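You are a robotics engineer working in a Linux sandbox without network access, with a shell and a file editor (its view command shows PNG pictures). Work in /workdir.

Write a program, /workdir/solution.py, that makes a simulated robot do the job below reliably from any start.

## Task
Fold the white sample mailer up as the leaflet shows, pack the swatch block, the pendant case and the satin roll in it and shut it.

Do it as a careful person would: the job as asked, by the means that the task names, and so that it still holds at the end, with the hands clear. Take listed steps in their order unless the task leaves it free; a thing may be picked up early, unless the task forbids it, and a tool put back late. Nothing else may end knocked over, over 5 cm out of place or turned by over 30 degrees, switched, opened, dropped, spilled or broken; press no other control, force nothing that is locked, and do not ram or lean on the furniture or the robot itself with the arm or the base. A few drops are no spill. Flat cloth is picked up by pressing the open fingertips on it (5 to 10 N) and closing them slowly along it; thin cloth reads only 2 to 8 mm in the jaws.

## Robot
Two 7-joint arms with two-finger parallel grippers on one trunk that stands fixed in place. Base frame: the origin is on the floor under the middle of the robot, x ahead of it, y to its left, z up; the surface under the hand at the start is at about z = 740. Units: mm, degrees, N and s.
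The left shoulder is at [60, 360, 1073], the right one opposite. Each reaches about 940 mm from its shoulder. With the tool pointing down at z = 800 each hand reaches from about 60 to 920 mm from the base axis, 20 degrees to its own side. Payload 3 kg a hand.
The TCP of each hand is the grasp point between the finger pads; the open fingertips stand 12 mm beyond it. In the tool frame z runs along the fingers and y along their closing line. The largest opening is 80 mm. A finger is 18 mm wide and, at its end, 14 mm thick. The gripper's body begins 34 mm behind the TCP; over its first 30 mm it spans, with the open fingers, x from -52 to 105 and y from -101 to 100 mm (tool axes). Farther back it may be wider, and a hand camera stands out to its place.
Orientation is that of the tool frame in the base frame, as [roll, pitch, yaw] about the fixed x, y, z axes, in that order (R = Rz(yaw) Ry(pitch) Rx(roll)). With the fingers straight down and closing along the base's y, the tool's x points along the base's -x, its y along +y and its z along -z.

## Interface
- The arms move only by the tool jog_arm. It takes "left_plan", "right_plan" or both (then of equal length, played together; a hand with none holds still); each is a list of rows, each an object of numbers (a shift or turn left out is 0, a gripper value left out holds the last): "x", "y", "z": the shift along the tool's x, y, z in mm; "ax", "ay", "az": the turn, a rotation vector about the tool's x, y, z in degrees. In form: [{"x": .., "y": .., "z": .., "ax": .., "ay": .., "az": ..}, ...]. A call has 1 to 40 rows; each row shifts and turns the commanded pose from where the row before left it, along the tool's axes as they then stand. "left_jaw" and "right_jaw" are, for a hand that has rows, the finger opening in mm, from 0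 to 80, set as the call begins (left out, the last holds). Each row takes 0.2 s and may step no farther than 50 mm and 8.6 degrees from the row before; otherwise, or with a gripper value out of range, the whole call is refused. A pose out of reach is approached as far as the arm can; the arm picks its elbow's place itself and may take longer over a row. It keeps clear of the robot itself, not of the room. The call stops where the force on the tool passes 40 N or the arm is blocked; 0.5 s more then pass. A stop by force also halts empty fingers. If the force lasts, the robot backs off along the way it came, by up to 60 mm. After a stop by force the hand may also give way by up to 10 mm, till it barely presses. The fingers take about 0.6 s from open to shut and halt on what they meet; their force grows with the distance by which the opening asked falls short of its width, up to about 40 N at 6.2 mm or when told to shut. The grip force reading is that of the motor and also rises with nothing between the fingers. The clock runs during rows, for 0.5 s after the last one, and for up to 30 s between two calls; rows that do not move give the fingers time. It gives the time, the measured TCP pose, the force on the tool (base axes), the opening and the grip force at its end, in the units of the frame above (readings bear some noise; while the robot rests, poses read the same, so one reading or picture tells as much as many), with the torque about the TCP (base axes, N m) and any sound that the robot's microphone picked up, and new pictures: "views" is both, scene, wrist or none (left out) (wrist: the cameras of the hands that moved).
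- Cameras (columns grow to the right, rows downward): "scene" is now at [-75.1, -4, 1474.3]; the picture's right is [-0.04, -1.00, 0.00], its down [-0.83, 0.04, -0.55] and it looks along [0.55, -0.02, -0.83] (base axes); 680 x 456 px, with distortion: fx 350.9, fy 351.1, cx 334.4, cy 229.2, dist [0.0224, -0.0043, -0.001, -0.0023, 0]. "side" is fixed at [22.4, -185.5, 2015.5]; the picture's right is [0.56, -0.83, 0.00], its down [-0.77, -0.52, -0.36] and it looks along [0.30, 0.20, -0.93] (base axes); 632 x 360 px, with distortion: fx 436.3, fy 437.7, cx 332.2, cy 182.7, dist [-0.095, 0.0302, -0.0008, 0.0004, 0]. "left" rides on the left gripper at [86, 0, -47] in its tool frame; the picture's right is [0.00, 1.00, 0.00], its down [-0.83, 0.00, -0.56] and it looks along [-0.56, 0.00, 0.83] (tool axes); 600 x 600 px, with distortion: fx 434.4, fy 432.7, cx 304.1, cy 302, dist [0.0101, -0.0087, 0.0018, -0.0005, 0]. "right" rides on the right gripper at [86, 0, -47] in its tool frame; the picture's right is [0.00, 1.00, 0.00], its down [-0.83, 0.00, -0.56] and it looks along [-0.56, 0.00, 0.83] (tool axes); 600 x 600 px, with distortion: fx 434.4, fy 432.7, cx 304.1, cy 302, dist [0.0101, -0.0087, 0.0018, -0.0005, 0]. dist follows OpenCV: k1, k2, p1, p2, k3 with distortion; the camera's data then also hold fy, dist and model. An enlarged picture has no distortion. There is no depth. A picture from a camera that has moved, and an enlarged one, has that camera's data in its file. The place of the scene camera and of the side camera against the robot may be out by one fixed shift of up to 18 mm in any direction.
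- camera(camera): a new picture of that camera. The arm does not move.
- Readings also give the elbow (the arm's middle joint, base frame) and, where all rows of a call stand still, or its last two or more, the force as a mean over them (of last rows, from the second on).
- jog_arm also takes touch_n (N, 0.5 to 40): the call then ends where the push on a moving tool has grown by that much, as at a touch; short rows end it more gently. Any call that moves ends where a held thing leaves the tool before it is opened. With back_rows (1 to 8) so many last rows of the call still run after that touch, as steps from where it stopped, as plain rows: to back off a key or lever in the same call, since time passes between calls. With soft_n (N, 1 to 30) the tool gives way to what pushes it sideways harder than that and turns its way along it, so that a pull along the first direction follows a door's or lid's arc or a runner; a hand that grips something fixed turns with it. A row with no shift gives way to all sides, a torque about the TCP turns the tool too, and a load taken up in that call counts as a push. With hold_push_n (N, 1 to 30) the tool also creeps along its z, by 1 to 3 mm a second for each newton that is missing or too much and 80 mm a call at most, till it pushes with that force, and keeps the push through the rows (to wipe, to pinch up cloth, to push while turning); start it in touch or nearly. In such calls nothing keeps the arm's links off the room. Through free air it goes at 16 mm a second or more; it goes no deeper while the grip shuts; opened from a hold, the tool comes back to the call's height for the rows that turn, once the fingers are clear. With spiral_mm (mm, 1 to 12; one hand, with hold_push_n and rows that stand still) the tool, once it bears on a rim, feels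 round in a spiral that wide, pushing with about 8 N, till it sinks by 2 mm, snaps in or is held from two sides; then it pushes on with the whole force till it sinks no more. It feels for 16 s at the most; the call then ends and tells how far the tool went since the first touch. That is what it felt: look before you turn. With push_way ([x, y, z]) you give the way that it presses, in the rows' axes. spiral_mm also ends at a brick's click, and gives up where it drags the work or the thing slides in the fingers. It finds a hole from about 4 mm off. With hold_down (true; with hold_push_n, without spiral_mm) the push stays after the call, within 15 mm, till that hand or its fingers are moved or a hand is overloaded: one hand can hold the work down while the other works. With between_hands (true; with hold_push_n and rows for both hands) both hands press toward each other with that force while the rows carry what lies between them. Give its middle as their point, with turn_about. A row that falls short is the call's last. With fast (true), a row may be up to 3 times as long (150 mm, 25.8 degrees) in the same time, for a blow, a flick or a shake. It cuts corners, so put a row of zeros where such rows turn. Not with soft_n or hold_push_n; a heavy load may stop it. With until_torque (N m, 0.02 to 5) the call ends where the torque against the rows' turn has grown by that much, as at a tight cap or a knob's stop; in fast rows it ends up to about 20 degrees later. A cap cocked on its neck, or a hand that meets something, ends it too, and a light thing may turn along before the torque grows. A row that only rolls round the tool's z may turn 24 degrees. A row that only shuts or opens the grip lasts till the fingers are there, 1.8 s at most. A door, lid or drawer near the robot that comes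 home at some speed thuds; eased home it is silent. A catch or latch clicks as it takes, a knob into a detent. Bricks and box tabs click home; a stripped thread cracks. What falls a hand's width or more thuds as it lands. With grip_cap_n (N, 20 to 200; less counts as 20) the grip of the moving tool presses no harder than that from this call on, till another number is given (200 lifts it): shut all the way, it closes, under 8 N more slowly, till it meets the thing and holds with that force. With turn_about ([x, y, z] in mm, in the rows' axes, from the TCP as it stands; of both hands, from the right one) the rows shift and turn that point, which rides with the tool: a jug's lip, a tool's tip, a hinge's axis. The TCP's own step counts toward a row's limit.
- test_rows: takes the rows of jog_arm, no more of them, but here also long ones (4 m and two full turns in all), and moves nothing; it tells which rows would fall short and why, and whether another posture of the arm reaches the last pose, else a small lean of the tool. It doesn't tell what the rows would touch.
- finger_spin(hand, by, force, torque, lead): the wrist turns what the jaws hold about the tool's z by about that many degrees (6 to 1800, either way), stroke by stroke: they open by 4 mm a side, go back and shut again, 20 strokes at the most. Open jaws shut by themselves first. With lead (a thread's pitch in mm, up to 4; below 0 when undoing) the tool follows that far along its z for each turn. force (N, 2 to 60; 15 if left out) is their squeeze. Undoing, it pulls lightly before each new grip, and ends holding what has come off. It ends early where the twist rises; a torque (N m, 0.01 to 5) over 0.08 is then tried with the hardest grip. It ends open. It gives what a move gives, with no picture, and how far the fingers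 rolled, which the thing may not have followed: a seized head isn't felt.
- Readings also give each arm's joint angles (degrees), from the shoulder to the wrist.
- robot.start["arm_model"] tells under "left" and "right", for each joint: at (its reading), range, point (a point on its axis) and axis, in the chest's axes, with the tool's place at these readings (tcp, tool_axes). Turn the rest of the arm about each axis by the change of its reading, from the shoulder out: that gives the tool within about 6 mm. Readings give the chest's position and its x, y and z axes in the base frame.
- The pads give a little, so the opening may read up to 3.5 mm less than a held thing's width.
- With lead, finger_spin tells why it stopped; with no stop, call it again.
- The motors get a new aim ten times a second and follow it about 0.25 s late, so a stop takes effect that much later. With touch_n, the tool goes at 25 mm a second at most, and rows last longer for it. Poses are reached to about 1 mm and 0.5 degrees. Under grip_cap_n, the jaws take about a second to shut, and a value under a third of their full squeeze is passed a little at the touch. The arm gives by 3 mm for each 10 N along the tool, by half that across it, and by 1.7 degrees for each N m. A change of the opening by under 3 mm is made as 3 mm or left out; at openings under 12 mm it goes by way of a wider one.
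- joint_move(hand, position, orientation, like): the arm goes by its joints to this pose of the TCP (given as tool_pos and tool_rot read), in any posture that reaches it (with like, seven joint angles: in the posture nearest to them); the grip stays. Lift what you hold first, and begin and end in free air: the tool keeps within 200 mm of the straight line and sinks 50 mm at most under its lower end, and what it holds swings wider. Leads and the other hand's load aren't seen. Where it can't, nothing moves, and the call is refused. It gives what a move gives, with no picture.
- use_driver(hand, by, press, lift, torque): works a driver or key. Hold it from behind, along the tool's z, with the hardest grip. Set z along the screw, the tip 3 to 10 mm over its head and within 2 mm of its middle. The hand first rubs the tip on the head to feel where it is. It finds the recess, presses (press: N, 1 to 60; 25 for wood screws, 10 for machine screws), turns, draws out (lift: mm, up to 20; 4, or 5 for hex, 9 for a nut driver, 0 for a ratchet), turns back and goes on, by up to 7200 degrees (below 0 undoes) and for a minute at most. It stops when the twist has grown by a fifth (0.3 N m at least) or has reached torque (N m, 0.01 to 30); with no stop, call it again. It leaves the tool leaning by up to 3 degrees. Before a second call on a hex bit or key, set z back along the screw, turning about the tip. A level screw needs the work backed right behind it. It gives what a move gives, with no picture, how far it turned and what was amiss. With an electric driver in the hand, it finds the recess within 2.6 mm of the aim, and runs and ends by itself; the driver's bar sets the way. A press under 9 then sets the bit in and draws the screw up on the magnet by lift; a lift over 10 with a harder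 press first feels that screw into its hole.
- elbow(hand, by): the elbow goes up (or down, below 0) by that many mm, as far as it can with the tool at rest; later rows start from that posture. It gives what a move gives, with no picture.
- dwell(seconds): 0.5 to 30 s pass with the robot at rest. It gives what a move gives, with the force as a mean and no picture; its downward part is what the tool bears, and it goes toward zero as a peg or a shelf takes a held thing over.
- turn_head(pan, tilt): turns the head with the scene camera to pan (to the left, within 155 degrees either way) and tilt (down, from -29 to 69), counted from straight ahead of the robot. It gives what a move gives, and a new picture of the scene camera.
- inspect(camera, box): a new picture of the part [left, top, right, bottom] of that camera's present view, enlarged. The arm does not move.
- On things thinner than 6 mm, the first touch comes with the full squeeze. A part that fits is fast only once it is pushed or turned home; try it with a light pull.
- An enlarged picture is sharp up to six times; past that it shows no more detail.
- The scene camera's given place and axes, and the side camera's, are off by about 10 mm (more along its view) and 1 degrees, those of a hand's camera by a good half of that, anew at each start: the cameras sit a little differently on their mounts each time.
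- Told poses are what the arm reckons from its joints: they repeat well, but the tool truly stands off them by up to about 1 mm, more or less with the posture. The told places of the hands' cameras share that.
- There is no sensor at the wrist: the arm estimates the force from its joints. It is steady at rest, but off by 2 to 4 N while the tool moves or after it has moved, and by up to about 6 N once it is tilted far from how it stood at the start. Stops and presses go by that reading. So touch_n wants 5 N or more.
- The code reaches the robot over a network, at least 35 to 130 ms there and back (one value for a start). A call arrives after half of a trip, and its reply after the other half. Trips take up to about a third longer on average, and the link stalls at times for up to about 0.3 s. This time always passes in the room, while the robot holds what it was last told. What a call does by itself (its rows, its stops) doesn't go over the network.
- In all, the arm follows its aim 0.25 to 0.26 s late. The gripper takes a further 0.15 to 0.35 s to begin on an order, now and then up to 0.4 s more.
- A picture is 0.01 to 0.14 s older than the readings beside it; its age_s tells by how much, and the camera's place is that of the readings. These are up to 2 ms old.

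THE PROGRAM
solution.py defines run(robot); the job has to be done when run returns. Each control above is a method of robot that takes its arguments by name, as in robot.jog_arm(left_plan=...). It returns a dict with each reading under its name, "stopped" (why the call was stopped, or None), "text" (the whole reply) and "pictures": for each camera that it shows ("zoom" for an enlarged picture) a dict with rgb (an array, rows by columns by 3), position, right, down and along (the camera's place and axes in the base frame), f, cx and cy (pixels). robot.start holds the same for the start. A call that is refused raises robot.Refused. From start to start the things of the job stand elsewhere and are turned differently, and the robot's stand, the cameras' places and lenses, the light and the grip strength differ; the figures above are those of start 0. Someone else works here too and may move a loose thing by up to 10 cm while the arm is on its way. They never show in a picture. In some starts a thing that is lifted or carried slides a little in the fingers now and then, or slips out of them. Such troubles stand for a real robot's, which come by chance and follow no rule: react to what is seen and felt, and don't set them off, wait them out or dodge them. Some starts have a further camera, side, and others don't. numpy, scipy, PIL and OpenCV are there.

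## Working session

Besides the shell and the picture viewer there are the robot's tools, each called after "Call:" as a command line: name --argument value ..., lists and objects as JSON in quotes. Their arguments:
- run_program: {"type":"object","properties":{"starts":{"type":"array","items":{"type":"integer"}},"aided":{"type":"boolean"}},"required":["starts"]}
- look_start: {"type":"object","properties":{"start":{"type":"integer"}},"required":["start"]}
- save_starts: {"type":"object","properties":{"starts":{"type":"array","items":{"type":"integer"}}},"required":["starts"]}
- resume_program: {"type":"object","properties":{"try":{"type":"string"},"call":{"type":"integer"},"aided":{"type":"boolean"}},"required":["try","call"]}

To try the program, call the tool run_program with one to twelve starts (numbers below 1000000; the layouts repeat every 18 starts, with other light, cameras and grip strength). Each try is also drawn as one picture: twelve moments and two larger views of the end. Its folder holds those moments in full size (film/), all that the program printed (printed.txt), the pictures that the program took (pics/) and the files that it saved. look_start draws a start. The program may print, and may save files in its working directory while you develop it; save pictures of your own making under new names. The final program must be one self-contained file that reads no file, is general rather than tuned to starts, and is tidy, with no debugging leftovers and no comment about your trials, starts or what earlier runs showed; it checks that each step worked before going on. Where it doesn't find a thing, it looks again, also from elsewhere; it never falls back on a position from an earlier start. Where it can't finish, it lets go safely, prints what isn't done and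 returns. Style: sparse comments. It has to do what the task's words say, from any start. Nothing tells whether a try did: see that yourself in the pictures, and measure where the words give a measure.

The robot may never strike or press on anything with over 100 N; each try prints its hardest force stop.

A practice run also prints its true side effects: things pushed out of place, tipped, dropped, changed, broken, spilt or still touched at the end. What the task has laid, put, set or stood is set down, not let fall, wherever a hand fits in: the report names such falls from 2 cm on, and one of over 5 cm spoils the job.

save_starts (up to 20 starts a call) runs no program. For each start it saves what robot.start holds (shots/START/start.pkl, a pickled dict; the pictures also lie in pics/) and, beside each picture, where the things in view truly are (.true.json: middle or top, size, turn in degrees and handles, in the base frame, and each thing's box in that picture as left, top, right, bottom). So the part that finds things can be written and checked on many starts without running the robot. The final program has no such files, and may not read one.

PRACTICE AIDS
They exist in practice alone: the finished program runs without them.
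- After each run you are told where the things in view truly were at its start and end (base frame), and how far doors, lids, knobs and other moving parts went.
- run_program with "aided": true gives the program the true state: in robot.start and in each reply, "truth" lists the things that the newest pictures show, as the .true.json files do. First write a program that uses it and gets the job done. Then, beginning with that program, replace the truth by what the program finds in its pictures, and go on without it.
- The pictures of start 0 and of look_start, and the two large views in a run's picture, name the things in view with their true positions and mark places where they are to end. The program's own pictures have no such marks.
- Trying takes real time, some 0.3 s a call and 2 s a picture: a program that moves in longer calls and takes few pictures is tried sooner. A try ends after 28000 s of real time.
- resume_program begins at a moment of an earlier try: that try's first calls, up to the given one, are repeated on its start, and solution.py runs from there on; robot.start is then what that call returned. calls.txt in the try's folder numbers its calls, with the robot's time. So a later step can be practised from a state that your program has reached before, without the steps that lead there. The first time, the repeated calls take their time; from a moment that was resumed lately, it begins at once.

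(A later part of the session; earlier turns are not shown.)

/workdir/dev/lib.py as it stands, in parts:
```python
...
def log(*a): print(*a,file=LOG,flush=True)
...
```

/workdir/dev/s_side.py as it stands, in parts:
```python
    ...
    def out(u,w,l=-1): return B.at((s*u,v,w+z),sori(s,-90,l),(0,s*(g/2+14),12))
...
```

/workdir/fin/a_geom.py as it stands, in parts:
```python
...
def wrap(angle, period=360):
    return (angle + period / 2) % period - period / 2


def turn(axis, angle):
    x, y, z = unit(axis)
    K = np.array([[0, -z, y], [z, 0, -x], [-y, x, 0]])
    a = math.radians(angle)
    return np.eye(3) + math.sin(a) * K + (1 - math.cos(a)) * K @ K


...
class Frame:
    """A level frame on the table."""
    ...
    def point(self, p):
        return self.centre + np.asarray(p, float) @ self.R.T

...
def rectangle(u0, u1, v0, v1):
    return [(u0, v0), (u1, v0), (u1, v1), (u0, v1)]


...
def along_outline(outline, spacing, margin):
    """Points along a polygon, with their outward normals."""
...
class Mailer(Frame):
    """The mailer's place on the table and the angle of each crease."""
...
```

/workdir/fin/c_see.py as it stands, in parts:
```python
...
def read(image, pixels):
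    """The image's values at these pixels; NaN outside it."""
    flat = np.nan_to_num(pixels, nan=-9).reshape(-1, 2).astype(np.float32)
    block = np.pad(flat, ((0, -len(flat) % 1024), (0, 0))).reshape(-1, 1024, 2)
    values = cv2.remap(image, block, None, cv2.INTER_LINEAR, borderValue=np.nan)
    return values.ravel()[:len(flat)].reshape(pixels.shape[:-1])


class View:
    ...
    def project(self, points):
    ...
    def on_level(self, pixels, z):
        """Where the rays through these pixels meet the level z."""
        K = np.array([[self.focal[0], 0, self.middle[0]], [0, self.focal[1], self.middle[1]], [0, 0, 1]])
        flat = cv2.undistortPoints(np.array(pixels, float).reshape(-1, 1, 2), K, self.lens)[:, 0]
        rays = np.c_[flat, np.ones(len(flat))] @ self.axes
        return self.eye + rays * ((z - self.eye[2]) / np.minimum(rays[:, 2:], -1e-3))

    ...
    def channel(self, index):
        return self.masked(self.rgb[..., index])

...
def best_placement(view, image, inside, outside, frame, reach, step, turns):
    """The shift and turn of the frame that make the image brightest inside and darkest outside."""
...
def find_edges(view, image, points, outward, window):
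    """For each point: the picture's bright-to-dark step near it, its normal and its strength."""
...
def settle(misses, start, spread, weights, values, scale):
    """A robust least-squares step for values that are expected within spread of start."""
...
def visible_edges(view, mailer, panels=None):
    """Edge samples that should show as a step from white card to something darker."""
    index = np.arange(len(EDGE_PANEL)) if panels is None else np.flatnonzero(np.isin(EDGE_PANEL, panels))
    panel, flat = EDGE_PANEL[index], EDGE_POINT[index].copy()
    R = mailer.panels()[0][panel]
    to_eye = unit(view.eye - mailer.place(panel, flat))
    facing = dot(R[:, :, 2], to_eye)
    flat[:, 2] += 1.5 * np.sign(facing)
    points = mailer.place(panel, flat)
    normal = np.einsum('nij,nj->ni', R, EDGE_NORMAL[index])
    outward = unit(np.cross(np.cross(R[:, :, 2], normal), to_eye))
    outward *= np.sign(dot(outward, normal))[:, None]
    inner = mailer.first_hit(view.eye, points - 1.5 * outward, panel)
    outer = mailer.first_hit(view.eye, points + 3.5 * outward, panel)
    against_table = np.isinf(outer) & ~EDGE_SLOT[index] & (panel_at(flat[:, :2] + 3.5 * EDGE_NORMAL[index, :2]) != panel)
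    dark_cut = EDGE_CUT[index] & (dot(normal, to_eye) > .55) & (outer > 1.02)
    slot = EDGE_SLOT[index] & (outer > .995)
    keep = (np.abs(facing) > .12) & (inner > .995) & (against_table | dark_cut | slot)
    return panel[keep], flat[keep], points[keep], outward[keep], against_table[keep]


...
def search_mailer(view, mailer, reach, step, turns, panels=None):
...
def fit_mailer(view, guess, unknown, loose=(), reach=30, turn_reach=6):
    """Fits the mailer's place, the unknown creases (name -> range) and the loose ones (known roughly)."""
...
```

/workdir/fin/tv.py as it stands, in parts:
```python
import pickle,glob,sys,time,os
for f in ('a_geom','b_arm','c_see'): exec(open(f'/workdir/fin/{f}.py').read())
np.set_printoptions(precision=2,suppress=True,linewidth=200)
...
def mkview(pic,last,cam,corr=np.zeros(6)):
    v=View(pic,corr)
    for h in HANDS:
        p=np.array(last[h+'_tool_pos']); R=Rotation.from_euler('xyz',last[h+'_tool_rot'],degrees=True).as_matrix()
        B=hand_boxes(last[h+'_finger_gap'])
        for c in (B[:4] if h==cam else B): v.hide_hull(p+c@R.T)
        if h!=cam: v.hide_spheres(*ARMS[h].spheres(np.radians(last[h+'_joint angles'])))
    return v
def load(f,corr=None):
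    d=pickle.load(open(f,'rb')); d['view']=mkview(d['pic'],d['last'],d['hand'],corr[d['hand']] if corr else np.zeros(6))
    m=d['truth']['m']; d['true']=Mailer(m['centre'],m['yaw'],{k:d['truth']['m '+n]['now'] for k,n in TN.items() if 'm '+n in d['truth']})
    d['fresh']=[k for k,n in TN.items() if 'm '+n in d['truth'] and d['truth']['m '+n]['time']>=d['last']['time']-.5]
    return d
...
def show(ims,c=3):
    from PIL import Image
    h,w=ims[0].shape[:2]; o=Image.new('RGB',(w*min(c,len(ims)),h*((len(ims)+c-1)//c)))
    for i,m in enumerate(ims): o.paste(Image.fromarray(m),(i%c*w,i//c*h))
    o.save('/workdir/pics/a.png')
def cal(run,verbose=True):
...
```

View /workdir/pics/a.png

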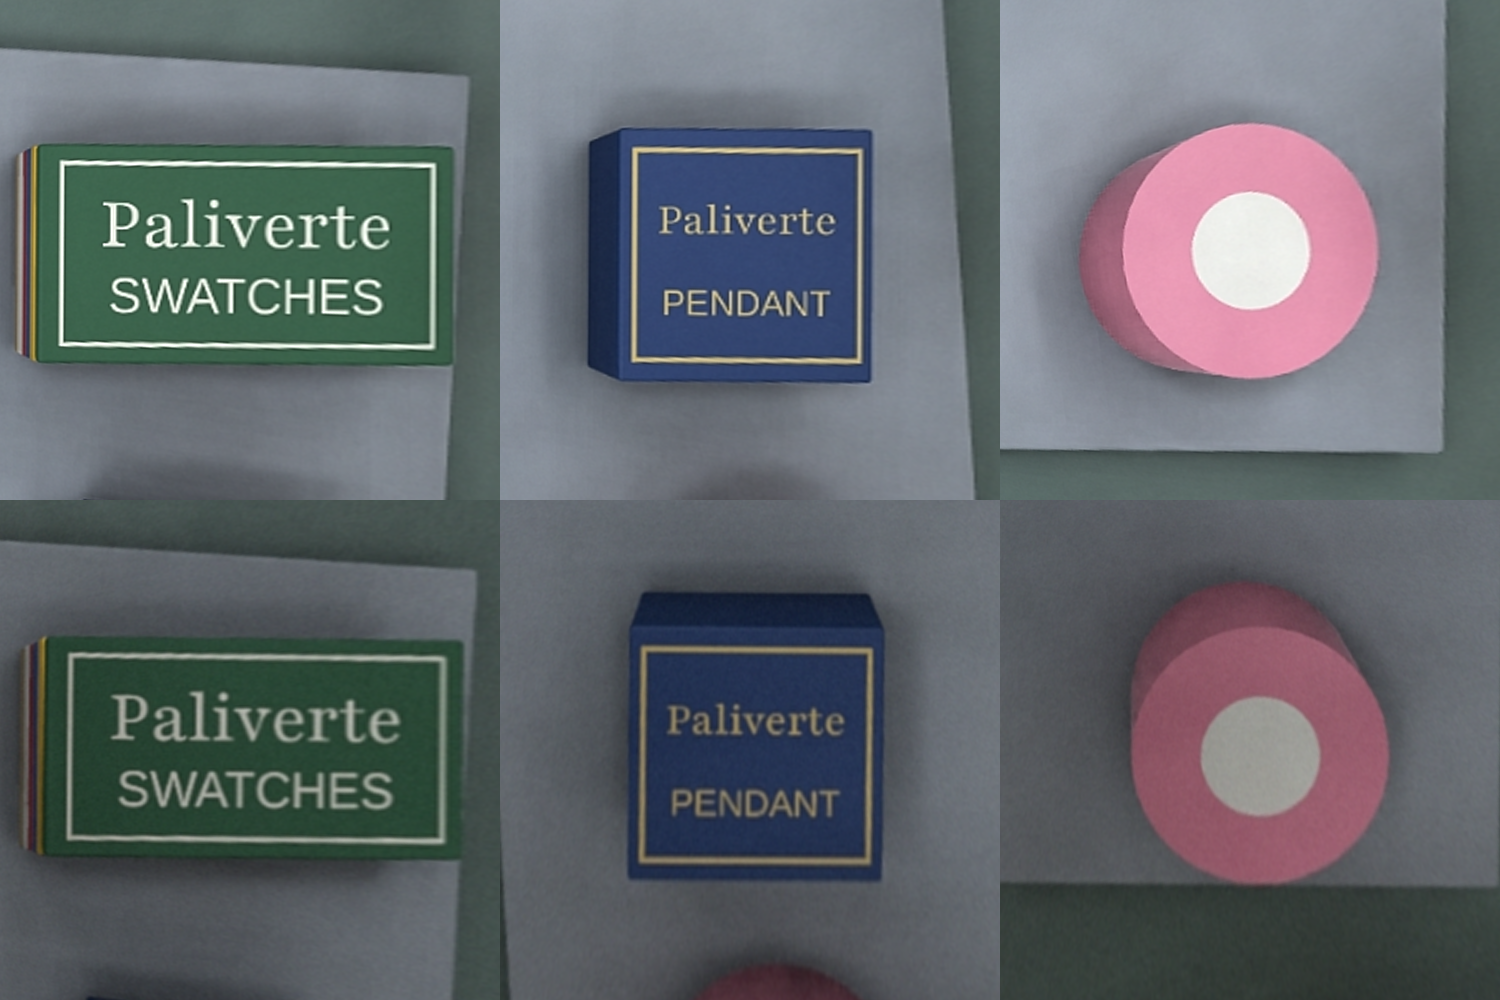

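```bash
cd /workdir/fin; cat > d_item.py <<'E'
class Sample:
    """A thing to pack: its size, the pale marking on its top, and its place in the mailer."""
    HEIGHT = 18

    def __init__(self, name, size, marking, symmetry, berth, lean=0):
        self.name, self.size, self.symmetry, self.berth, self.lean = name, size, symmetry, berth, lean
        if symmetry:
            points, normals = along_outline(rectangle(-marking[0], marking[0], -marking[1], marking[1]), 4, 3)
        else:
            ring = np.arange(0, 360, 12)
            normals = np.c_[cos(ring), sin(ring)]
            points = marking * normals
        self.marking, self.outward = (np.c_[a, np.zeros(len(a))] for a in (points, normals))

    def colour(self, view):
        red, green, blue = np.moveaxis(np.log(cv2.GaussianBlur(view.rgb, (0, 0), 1) + 6), -1, 0)
        if self.name == 'pendant case':
            return (blue - red > .36) & (blue - green > .2)
        if self.name == 'satin roll':
            return (red - green > .22) & (blue - green > -.02)
        tint = 2 * green - red - blue
        table = tint[(tint > .15) & (view.hidden == 0)]
        return tint > (np.median(table) if len(table) > 20000 else .28) + .17


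SAMPLES = [Sample('swatch block', (85, 45), (37.9, 18.8), 180, (-44, 3)),
           Sample('pendant case', (52, 52), (23.2, 21.7), 90, (42, -26.5)),
           Sample('satin roll', (52, 52), 11.75, 0, (42, 33), lean=12)]


class Spot(Frame):
    """Where a sample lies; its length runs along u. Sure if its marking was made out."""

    def __init__(self, centre, yaw, top, sure):
        super().__init__(centre, yaw)
        self.top, self.sure = top, sure


def spot_by_colour(view, sample, top):
    """The patch of the sample's colour that best matches its size, on or near the table's work area."""
    mask = (sample.colour(view) & (view.hidden == 0)).astype(np.uint8)
    mask = cv2.morphologyEx(mask, cv2.MORPH_CLOSE, np.ones((5, 5), np.uint8))
    mask = cv2.morphologyEx(mask, cv2.MORPH_OPEN, np.ones((3, 3), np.uint8))
    best = (1.5, None)
    for contour in cv2.findContours(mask, cv2.RETR_EXTERNAL, cv2.CHAIN_APPROX_SIMPLE)[0]:
        if cv2.contourArea(contour) < 30:
            continue
        outline = view.on_level(contour[:, 0], top)[:, :2].astype(np.float32)
        centre, (a, b), yaw = cv2.minAreaRect(outline)
        error = np.abs(np.log(vec(max(a, b), min(a, b)) / sample.size + 1e-3)).sum()
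        error += 1 - cv2.contourArea(outline) / (a * b + 1e-3)
        if error < best[0] and 120 < centre[0] < 900 and abs(centre[1]) < 650:
            best = (error, Spot(centre, yaw if a > b else yaw + 90, top, False))
    return best[1]


def spot_by_marking(view, sample, rough):
    """Sharpens a spot by the marking on the sample's top, whose size also tells its height."""
    image = view.channel(0 if sample.symmetry else 1)
    rough_pixel = view.project(rough.point((0, 0, rough.top - TABLE)))
    turns = [t + k for t in range(-9, 10, 3) for k in range(0, 180, sample.symmetry)] if sample.symmetry else [0]
    best = (-np.inf,)
    for top in rough.top + np.arange(-12, 13, 6):
        frame = Frame(view.on_level(rough_pixel, top)[0], rough.yaw)
        line = sample.marking + (top - TABLE) * W
        inside, outside = frame.point(line - .7 * sample.outward), frame.point(line + 1.3 * sample.outward)
        best = max(best, best_placement(view, image, inside, outside, frame, 10, 1, turns) + (top,),
                   key=lambda found: found[0])

    def marking(values):
        return Frame(values[:2], values[2]).point(sample.marking + (values[3] - TABLE) * W)

    start = values = vec(*best[1][:2], *best[2:])
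    for window in (4, 3, 2):
        found, normals, strength = find_edges(view, image, marking(values), sample.outward @ turn(W, values[2]).T, window)
        keep = np.nan_to_num(strength) > .5
        if keep.mean() < .6:
            return rough
        values = settle(lambda v: dot(view.project(marking(v)) - found, normals)[keep], start, [5, 5, 3, 8],
                        strength[keep], values, window / 2)
    close = np.abs(dot(view.project(marking(values)) - found, normals)[keep]) < 1
    return Spot(values[:2], values[2], values[3], True) if close.sum() > .6 * len(keep) else rough


E
sed -i "s/('a_geom','b_arm','c_see')/('a_geom','b_arm','c_see','d_item')/" tv.py
python3 - <<'E'
s=open('c_see.py').read()
s=s.replace('''    index = np.arange(len(EDGE_PANEL)) if panels is None else np.flatnonzero(np.isin(EDGE_PANEL, panels))
''','''    walled_in = [NAMES.index(f'{side} {ear}') for side in HANDS for ear in ('front ear', 'back ear')
                 if mailer.folds[side + ' roof'] > 60]
    index = np.flatnonzero(np.isin(EDGE_PANEL, panels or range(len(NAMES))) & ~np.isin(EDGE_PANEL, walled_in))
''')
open('c_see.py','w').write(s)
E
cat > t6.py <<'E'
exec(open('tv.py').read())
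import json
for run in ('../runs/076_start17','../runs/076_start9'):
    m,corr,D=cal(run,False)
    for f in sorted(glob.glob(run+'/*.pkl')):
        tag=f.split('_')[-1][:-4]
        if tag not in('item','near','put','packed','held'): continue
        d=load(f,corr); o=tag.ljust(7); t0=time.time()
        for S in SAMPLES:
            t=d['truth'][S.name]; top=t['centre'][2]+9; r=spot_by_colour(d['view'],S,top if tag=='held' else 764)
            if r is None: o+='| none'.ljust(46); continue
            s=spot_by_marking(d['view'],S,r); o+='| %4.0f %4.0f > %5.1f %5.1f z%5.1f a%4.0f %s '%(*(r.centre-t['centre'])[:2],*(s.centre-t['centre'])[:2],s.top-top,wrap(s.yaw-t['yaw'],S.symmetry or 1),'sure ' if s.sure else 'ROUGH')
        print(o,'%.1f'%(time.time()-t0))
for i in range(18):
    s=pickle.load(open(f'/workdir/shots/{i}/start.pkl','rb')); v=mkview(s['pictures']['scene'],s,'scene'); T={t['name']:t for t in json.load(open(f'/workdir/shots/{i}/pics/000_scene.true.json'))}
    t0=time.time(); m=search_mailer(v,Mailer((450,130),-90),260,12,range(-180,180,5)); m,q=fit_mailer(v,m,{}); t=T['white sample mailer']
    o='%d blank %s %.1f q%.2f %.1fs'%(i,(m.centre-t['centre'])[:2].round(),wrap(m.yaw-t['yaw']),q,time.time()-t0)
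    for S in SAMPLES:
        r=spot_by_colour(v,S,764); t=T.get(S.name); o+=' | '+('none' if r is None else str((r.centre-t['centre'])[:2].round()) if t else 'EXTRA')+('' if t else ' (unseen)')
    print(o)
E
python3 t6.py
```

```text
item   |    1   -1 >   0.2  -1.2 z -0.1 a  -0 sure  |   -1    1 >  -0.1  -0.1 z  0.2 a  -0 sure  | none                                         0.3
near   |    0   -1 >  -0.0  -0.9 z -1.1 a  -0 sure  |   -2    2 >   7.9  -7.0 z-10.9 a  -0 sure  | none                                         0.3
held   |   -4   -0 >  -4.3  -0.0 z  0.0 a  -0 ROUGH | none                                        | none                                         0.1
put    |   -3   -3 >  -0.7  -1.6 z  0.1 a  -0 sure  | none                                        | none                                         0.1
item   | none                                        |   -1   -1 >   9.4  -1.9 z-14.1 a  -0 sure  |   -1    1 >   0.3   1.3 z  1.3 a   0 sure   0.2
near   | none                                        |    1   -1 >  -0.3  -1.0 z -0.9 a  -0 sure  |   -0    4 >  -0.0   1.7 z  0.5 a  -0 sure   0.2
held   |   -3  -12 >  -3.4 -12.3 z  0.0 a  20 ROUGH |   -4   -1 >  -3.7  -0.5 z  0.0 a  -0 ROUGH | none                                         0.3
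put    |   -3   -2 >  -0.4  -1.2 z  0.1 a  -0 sure  |   -1    0 >   0.2  -0.5 z -0.0 a  -0 sure  | none                                         0.3
item   | none                                        | none                                        |   -0   -1 >   0.2  -0.4 z  0.8 a  -0 sure   0.0
near   | none                                        | none                                        |   -2    1 >   0.0  -0.1 z  0.1 a  -0 sure   0.0
held   | none                                        |   -1   -1 >   7.0  -0.7 z -6.6 a  -0 sure  |  -18    3 > -18.1   2.9 z  0.0 a  -0 ROUGH  0.2
put    |   -3   -2 >  -0.4  -1.3 z  0.3 a  -0 sure  |   -1    0 >   0.3  -0.4 z -0.1 a  -0 sure  |   -4    0 >  -0.8  -0.2 z  1.2 a  -0 sure   0.3
packed |   -1   -1 >  -2.2  -1.0 z  9.9 a  -0 sure  |    0    3 >  -1.6   1.7 z 12.2 a  -0 sure  |   -2    1 >  -0.9   0.1 z  4.6 a   0 sure   0.3
item   |    2    1 >   1.3   1.1 z  1.0 a  -0 sure  |   -3    1 >  -2.1   0.7 z  2.7 a  -1 sure  |   -9    7 >  -9.2   6.6 z -3.0 a   0 ROUGH  0.3
near   |   -0    2 >  -0.2   1.3 z  0.1 a  -1 sure  |    0    2 >  -1.9   0.5 z  0.4 a  -0 sure  | none                                         0.3
held   |    2    2 >   1.8   1.6 z  0.0 a   0 ROUGH | none                                        | none                                         0.1
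put    |   -0   -0 >   1.1   0.5 z  1.9 a  -0 sure  | none                                        | none                                         0.1
item   | none                                        |   -0    1 >   0.4   0.7 z  1.6 a  -1 sure  |   -4    1 >  -1.3   1.1 z  1.4 a   0 sure   0.2
near   | none                                        |   -1    1 >   1.1   0.8 z  0.3 a  -0 sure  |   -4    3 >  -0.9   1.3 z  0.7 a  -0 sure   0.2
held   |   -1   -9 >  -0.5  -9.0 z  0.0 a  20 ROUGH |   -0    1 >  -0.1   1.1 z  0.0 a  -0 ROUGH | none                                         0.3
put    |   -0   -0 >   1.0   0.4 z  2.1 a  -0 sure  |    1    2 >   1.1   2.1 z  1.9 a  -0 sure  | none                                         0.3
item   | none                                        | none                                        |    0    1 >   0.3   1.5 z  2.5 a   0 sure   0.0
near   | none                                        | none                                        |   -0    0 >   0.4   1.6 z  1.5 a  -0 sure   0.0
held   | none                                        |    1    2 >   2.8   1.8 z -0.5 a  -0 sure  |  -14   -3 > -13.7  -2.8 z  0.0 a  -0 ROUGH  0.2
put    |   -0   -0 >   1.1   0.4 z  2.2 a  -0 sure  |    1    2 >   1.1   2.2 z  2.1 a  -0 sure  |   -3    1 >  -0.1   1.3 z  2.0 a  -0 sure   0.3
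packed |    0    1 >  -0.8   1.2 z  8.1 a  -0 sure  |    0    4 >  -0.7   3.8 z  9.3 a  -0 sure  |   -1    2 >   0.2   1.2 z  1.0 a   0 sure   0.3Traceback (most recent call last):
  File "/workdir/fin/t6.py", line 15, in <module>
    s=pickle.load(open(f'/workdir/shots/{i}/start.pkl','rb')); v=mkview(s['pictures']['scene'],s,'scene'); T={t['name']:t for t in json.load(open(f'/workdir/shots/{i}/pics/000_scene.true.json'))}
                                                                                                              ~^^^^^^^^
TypeError: string indices must be integers, not 'str'
```

```bash
cd /workdir/fin; python3 - <<'E'
s=open('d_item.py').read()
i=s.index('def spot_by_marking')
s=s[:i]+'''def fit_marking(view, sample, start):
    """Fits x, y, yaw and height of a sample's top to its marking; also gives the share that matches."""
    def marking(values):
        return Frame(values[:2], values[2]).point(sample.marking + (values[3] - TABLE) * W)

    image, values = view.channel(0 if sample.symmetry else 1), start
    zoom = max(1, 200 / np.linalg.norm(marking(start).mean(0) - view.eye))
    for window in zoom * vec(5, 4, 3):
        outward = sample.outward @ turn(W, values[2]).T
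        found, normals, strength = find_edges(view, image, marking(values), outward, window)
        if sample.symmetry:
            inner, _, inner_strength = find_edges(view, image, marking(values), -outward, window)
            found, strength = (found + inner) / 2, np.minimum(strength, inner_strength)
        keep = np.nan_to_num(strength) > .5
        if keep.mean() < .35:
            return values, 0
        values = settle(lambda v: dot(view.project(marking(v)) - found, normals)[keep], start, [5, 5, 3, 8],
                        strength[keep], values, window / 2)
    close = np.abs(dot(view.project(marking(values)) - found, normals)[keep]) < .7 * zoom
    return values, close.sum() / np.isfinite(strength).sum()


def spot_by_marking(view, sample, rough):
    """Sharpens a spot by the marking on the sample's top, whose size also tells its height."""
    image = view.channel(0 if sample.symmetry else 1)
    rough_pixel = view.project(rough.point((0, 0, rough.top - TABLE)))
    inset = 0 if sample.symmetry else 1
    best = (.75, rough)
    for quarter in range(0, 180, sample.symmetry or 180):
        for top in rough.top + vec(0, -7, 7):
            frame = Frame(view.on_level(rough_pixel, top)[0], rough.yaw + quarter)
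            line = sample.marking + (top - TABLE) * W - inset * sample.outward
            _, centre, yaw = best_placement(view, image, frame.point(line), frame.point(line + 2 * sample.outward),
                                            frame, 12, 1, range(-9, 10, 3) if sample.symmetry else [0])
            values, share = fit_marking(view, sample, vec(*centre[:2], yaw, top))
            if share > best[0]:
                best = (share, Spot(values[:2], values[2], values[3], True))
    return best[1]


'''
s=s.replace('(37.9, 18.8)','(37.25, 18.2)').replace('(23.2, 21.7)','(22.6, 21.05)')
open('d_item.py','w').write(s)
s=open('t6.py').read()
s=s.replace("json.load(open(f'/workdir/shots/{i}/pics/000_scene.true.json'))}","(lambda j: j if isinstance(j,list) else j['things'])(json.load(open(f'/workdir/shots/{i}/pics/000_scene.true.json')))}")
s=s.replace("s=spot_by_marking(d['view'],S,r)","r=Spot(np.add(t['centre'],(3,-1,0)),t['yaw']+2,top+2,False) if tag=='held' else r; s=spot_by_marking(d['view'],S,r)")
open('t6.py','w').write(s)
E
python3 -c "
import json; j=json.load(open('/workdir/shots/0/pics/000_scene.true.json')); print(type(j),list(j)[:5])"; python3 t6.py
```

```text
<class 'dict'> ['time_s', 'things']
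item   |    1   -1 >  -0.0  -1.2 z  0.3 a  -0 sure  |   -1    1 >  -0.2   0.1 z  0.5 a  -0 sure  | none                                         0.3
near   |    0   -1 >  -0.4  -0.8 z -0.4 a  -0 sure  |   -2    2 >  -0.6   0.4 z -0.3 a  -0 sure  | none                                         0.3
held   |    3   -1 >   3.0  -1.0 z  2.0 a   2 ROUGH | none                                        | none                                         0.1
put    |   -3   -3 >  -0.9  -1.7 z  0.5 a  -0 sure  | none                                        | none                                         0.1
item   | none                                        |   -1   -1 >  -0.3  -1.2 z  0.2 a  -0 sure  |   -1    1 >   0.3   1.3 z  1.3 a   0 sure   0.2
near   | none                                        |    1   -1 >  -0.6  -0.9 z -0.3 a  -0 sure  |   -0    4 >  -0.0   1.7 z  0.5 a  -0 sure   0.2
held   |    3   -1 >   3.0  -1.0 z  2.0 a   2 ROUGH |    3   -1 >  -7.4  -4.1 z  2.4 a  -0 sure  | none                                         0.3
put    |   -3   -2 >  -0.6  -1.3 z  0.6 a  -0 sure  |   -1    0 >  -0.0  -0.4 z  0.5 a  -0 sure  | none                                         0.3
item   | none                                        | none                                        |   -0   -1 >   0.2  -0.4 z  0.8 a  -0 sure   0.0
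near   | none                                        | none                                        |   -2    1 >   0.0  -0.1 z  0.1 a  -0 sure   0.0
held   | none                                        |    3   -1 >   7.0  -0.7 z -6.5 a  -0 sure  |    3   -1 >   3.0  -1.0 z  2.0 a   0 ROUGH  0.2
put    |   -3   -2 >  -0.6  -1.3 z  0.6 a  -0 sure  |   -1    0 >   0.0  -0.3 z  0.5 a  -0 sure  |   -4    0 >  -1.2  -0.1 z  1.7 a  -0 sure   0.3
packed |   -1   -1 >  -0.7  -0.9 z  3.9 a  -0 sure  |    0    3 >  -0.2   0.1 z  4.0 a  -0 sure  |   -2    1 >  -0.9   0.2 z  4.6 a   0 sure   0.3
item   |    2    1 >   1.4   1.0 z  0.6 a  -0 sure  |   -3    1 >  -0.1   0.4 z  0.4 a  -1 sure  |   -9    7 >   2.3   0.6 z -2.4 a   0 sure   0.3
near   |   -0    2 >  -0.3   1.1 z  0.2 a  -1 sure  |    0    2 >  -1.9   0.5 z  0.3 a  -1 sure  | none                                         0.3
held   |    3   -1 >  -1.7   2.5 z  1.9 a  -0 sure  | none                                        | none                                         0.1
put    |   -0   -0 >   1.3   0.6 z  1.3 a  -0 sure  | none                                        | none                                         0.1
item   | none                                        |   -0    1 >   0.7   0.7 z  0.8 a  -1 sure  |   -4    1 >  -1.4   1.2 z  1.4 a   0 sure   0.2
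near   | none                                        |   -1    1 >   1.1   0.8 z  0.3 a  -1 sure  |   -4    3 >  -0.9   1.3 z  0.7 a  -0 sure   0.2
held   |    3   -1 >   3.0  -1.0 z  2.0 a   2 ROUGH |    3   -1 >   2.4   1.4 z -1.3 a  -1 sure  | none                                         0.3
put    |   -0   -0 >   1.2   0.6 z  1.4 a  -0 sure  |    1    2 >   1.3   2.0 z  1.3 a  -0 sure  | none                                         0.3
item   | none                                        | none                                        |    0    1 >   0.3   1.5 z  2.5 a   0 sure   0.0
near   | none                                        | none                                        |   -0    0 >   0.4   1.6 z  1.5 a  -0 sure   0.0
held   | none                                        |    3   -1 >   2.5   1.8 z -0.2 a  -0 sure  |    3   -1 >  -0.5   1.0 z -0.1 a  -0 sure   0.2
put    |   -0   -0 >   1.4   0.6 z  1.4 a  -0 sure  |    1    2 >   1.4   2.0 z  1.5 a  -0 sure  |   -3    1 >  -0.6   1.4 z  2.7 a  -0 sure   0.3
packed |    0    1 >   0.3   1.2 z  3.9 a  -0 sure  |    0    4 >   0.4   2.6 z  3.7 a  -0 sure  |   -1    2 >  -0.7   1.8 z  3.6 a   0 sure   0.3
0 blank [2. 5.] -0.3 q0.97 2.6s | [0. 5.] | [-5.  7.] | [-2.  7.]
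1 blank [7. 0.] -1.0 q0.50 2.6s | [  6. -14.] | [  4. -11.] | [  7. -12.]
2 blank [-13.  -4.] -0.1 q0.87 2.5s | [-15.  -9.] | [-20.  -7.] | [-17.  -5.]
3 blank [  8. -12.] 0.0 q0.94 2.7s | [ 7. -9.] | [-1. -6.] | [ 3. -6.]
4 blank [  0. -20.] 1.5 q0.93 2.6s | [ 11. -16.] | [  1. -12.] | [ -5. -13.]
5 blank [-0. 13.] 0.3 q0.53 2.8s | [5. 2.] | [-2.  7.] | [0. 6.]
6 blank [ 6. 15.] -1.0 q0.93 2.8s | [ 2. 12.] | [-5. 16.] | [-2. 15.]
7 blank [-5. 12.] 0.9 q0.96 2.8s | [-1.  8.] | [-6. 11.] | [-6. 12.]
8 blank [ 2. -5.] 0.2 q0.93 2.7s | [  3. -10.] | [-3. -6.] | [-2. -8.]
9 blank [ 15. -15.] 0.4 q0.57 2.7s | [ 18. -25.] | [ 14. -23.] | [ 20. -23.]
10 blank [ 4. 18.] 0.6 q0.98 2.9s | [ 9. 20.] | [ 4. 24.] | [ 6. 27.]
11 blank [ 8. 17.] -0.7 q0.87 2.9s | [13. 12.] | [ 6. 13.] | [ 7. 14.]
12 blank [ 10. -11.] -0.1 q0.98 2.9s | [ 12. -13.] | [ 7. -9.] | [  8. -10.]
13 blank [ 10. -11.] 0.8 q0.88 2.8s | [15. -4.] | [ 8. -2.] | [ 9. -4.]
14 blank [8. 8.] 0.8 q0.96 2.8s | [15.  8.] | [8. 9.] | [12. 11.]
15 blank [2. 0.] 0.4 q0.87 2.9s | [3. 7.] | [-3. 10.] | [-6.  9.]
16 blank [8. 0.] -1.5 q0.97 2.7s | [ 4. -1.] | [-6.  4.] | [-5.  4.]
17 blank [-6.  1.] -1.1 q0.90 3.4s | [-11.  -3.] | [-22.  -1.] | [-19.   1.]
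```

```bash
cd /workdir/fin; cat > t7.py <<'E'
exec(open('tv.py').read())
ims=[]
for run in ('../runs/076_start17','../runs/076_start9'):
    m,corr,D=cal(run,False)
    for f,S in zip(sorted(glob.glob(run+'/*_held.pkl')),SAMPLES):
        d=load(f,corr); v=d['view']; t=d['truth'][S.name]; top=t['centre'][2]+9
        val,sh=fit_marking(v,S,vec(*t['centre'][:2],t['yaw'],top)); print(val-vec(*t['centre'][:2],t['yaw'],top),sh,t.get('tilt'))
        im=v.rgb.copy(); im[v.hidden>0]*=.6; im=im.astype(np.uint8)
        for p in v.project(Frame(t['centre'],t['yaw']).point(S.marking+(top-TABLE)*W)): cv2.circle(im,tuple(int(x) for x in p),2,(255,0,0),-1)
        for p in v.project(Frame(val[:2],val[2]).point(S.marking+(val[3]-TABLE)*W)): cv2.circle(im,tuple(int(x) for x in p),2,(0,255,0),-1)
        ims.append(im)
show(ims)
E
python3 t7.py
```

```text
[0. 0. 0. 0.] 0 0
[ 1.46 -0.69 -0.39 -2.45] 0.6176470588235294 0
[0. 0. 0. 0.] 0 0
[-1.66  0.6  -0.19  1.84] 0 0
[ 2.4   1.35 -0.78 -1.27] 1.0 0
[-0.31  0.96 -0.44 -0.14] 0.9666666666666667 0
```

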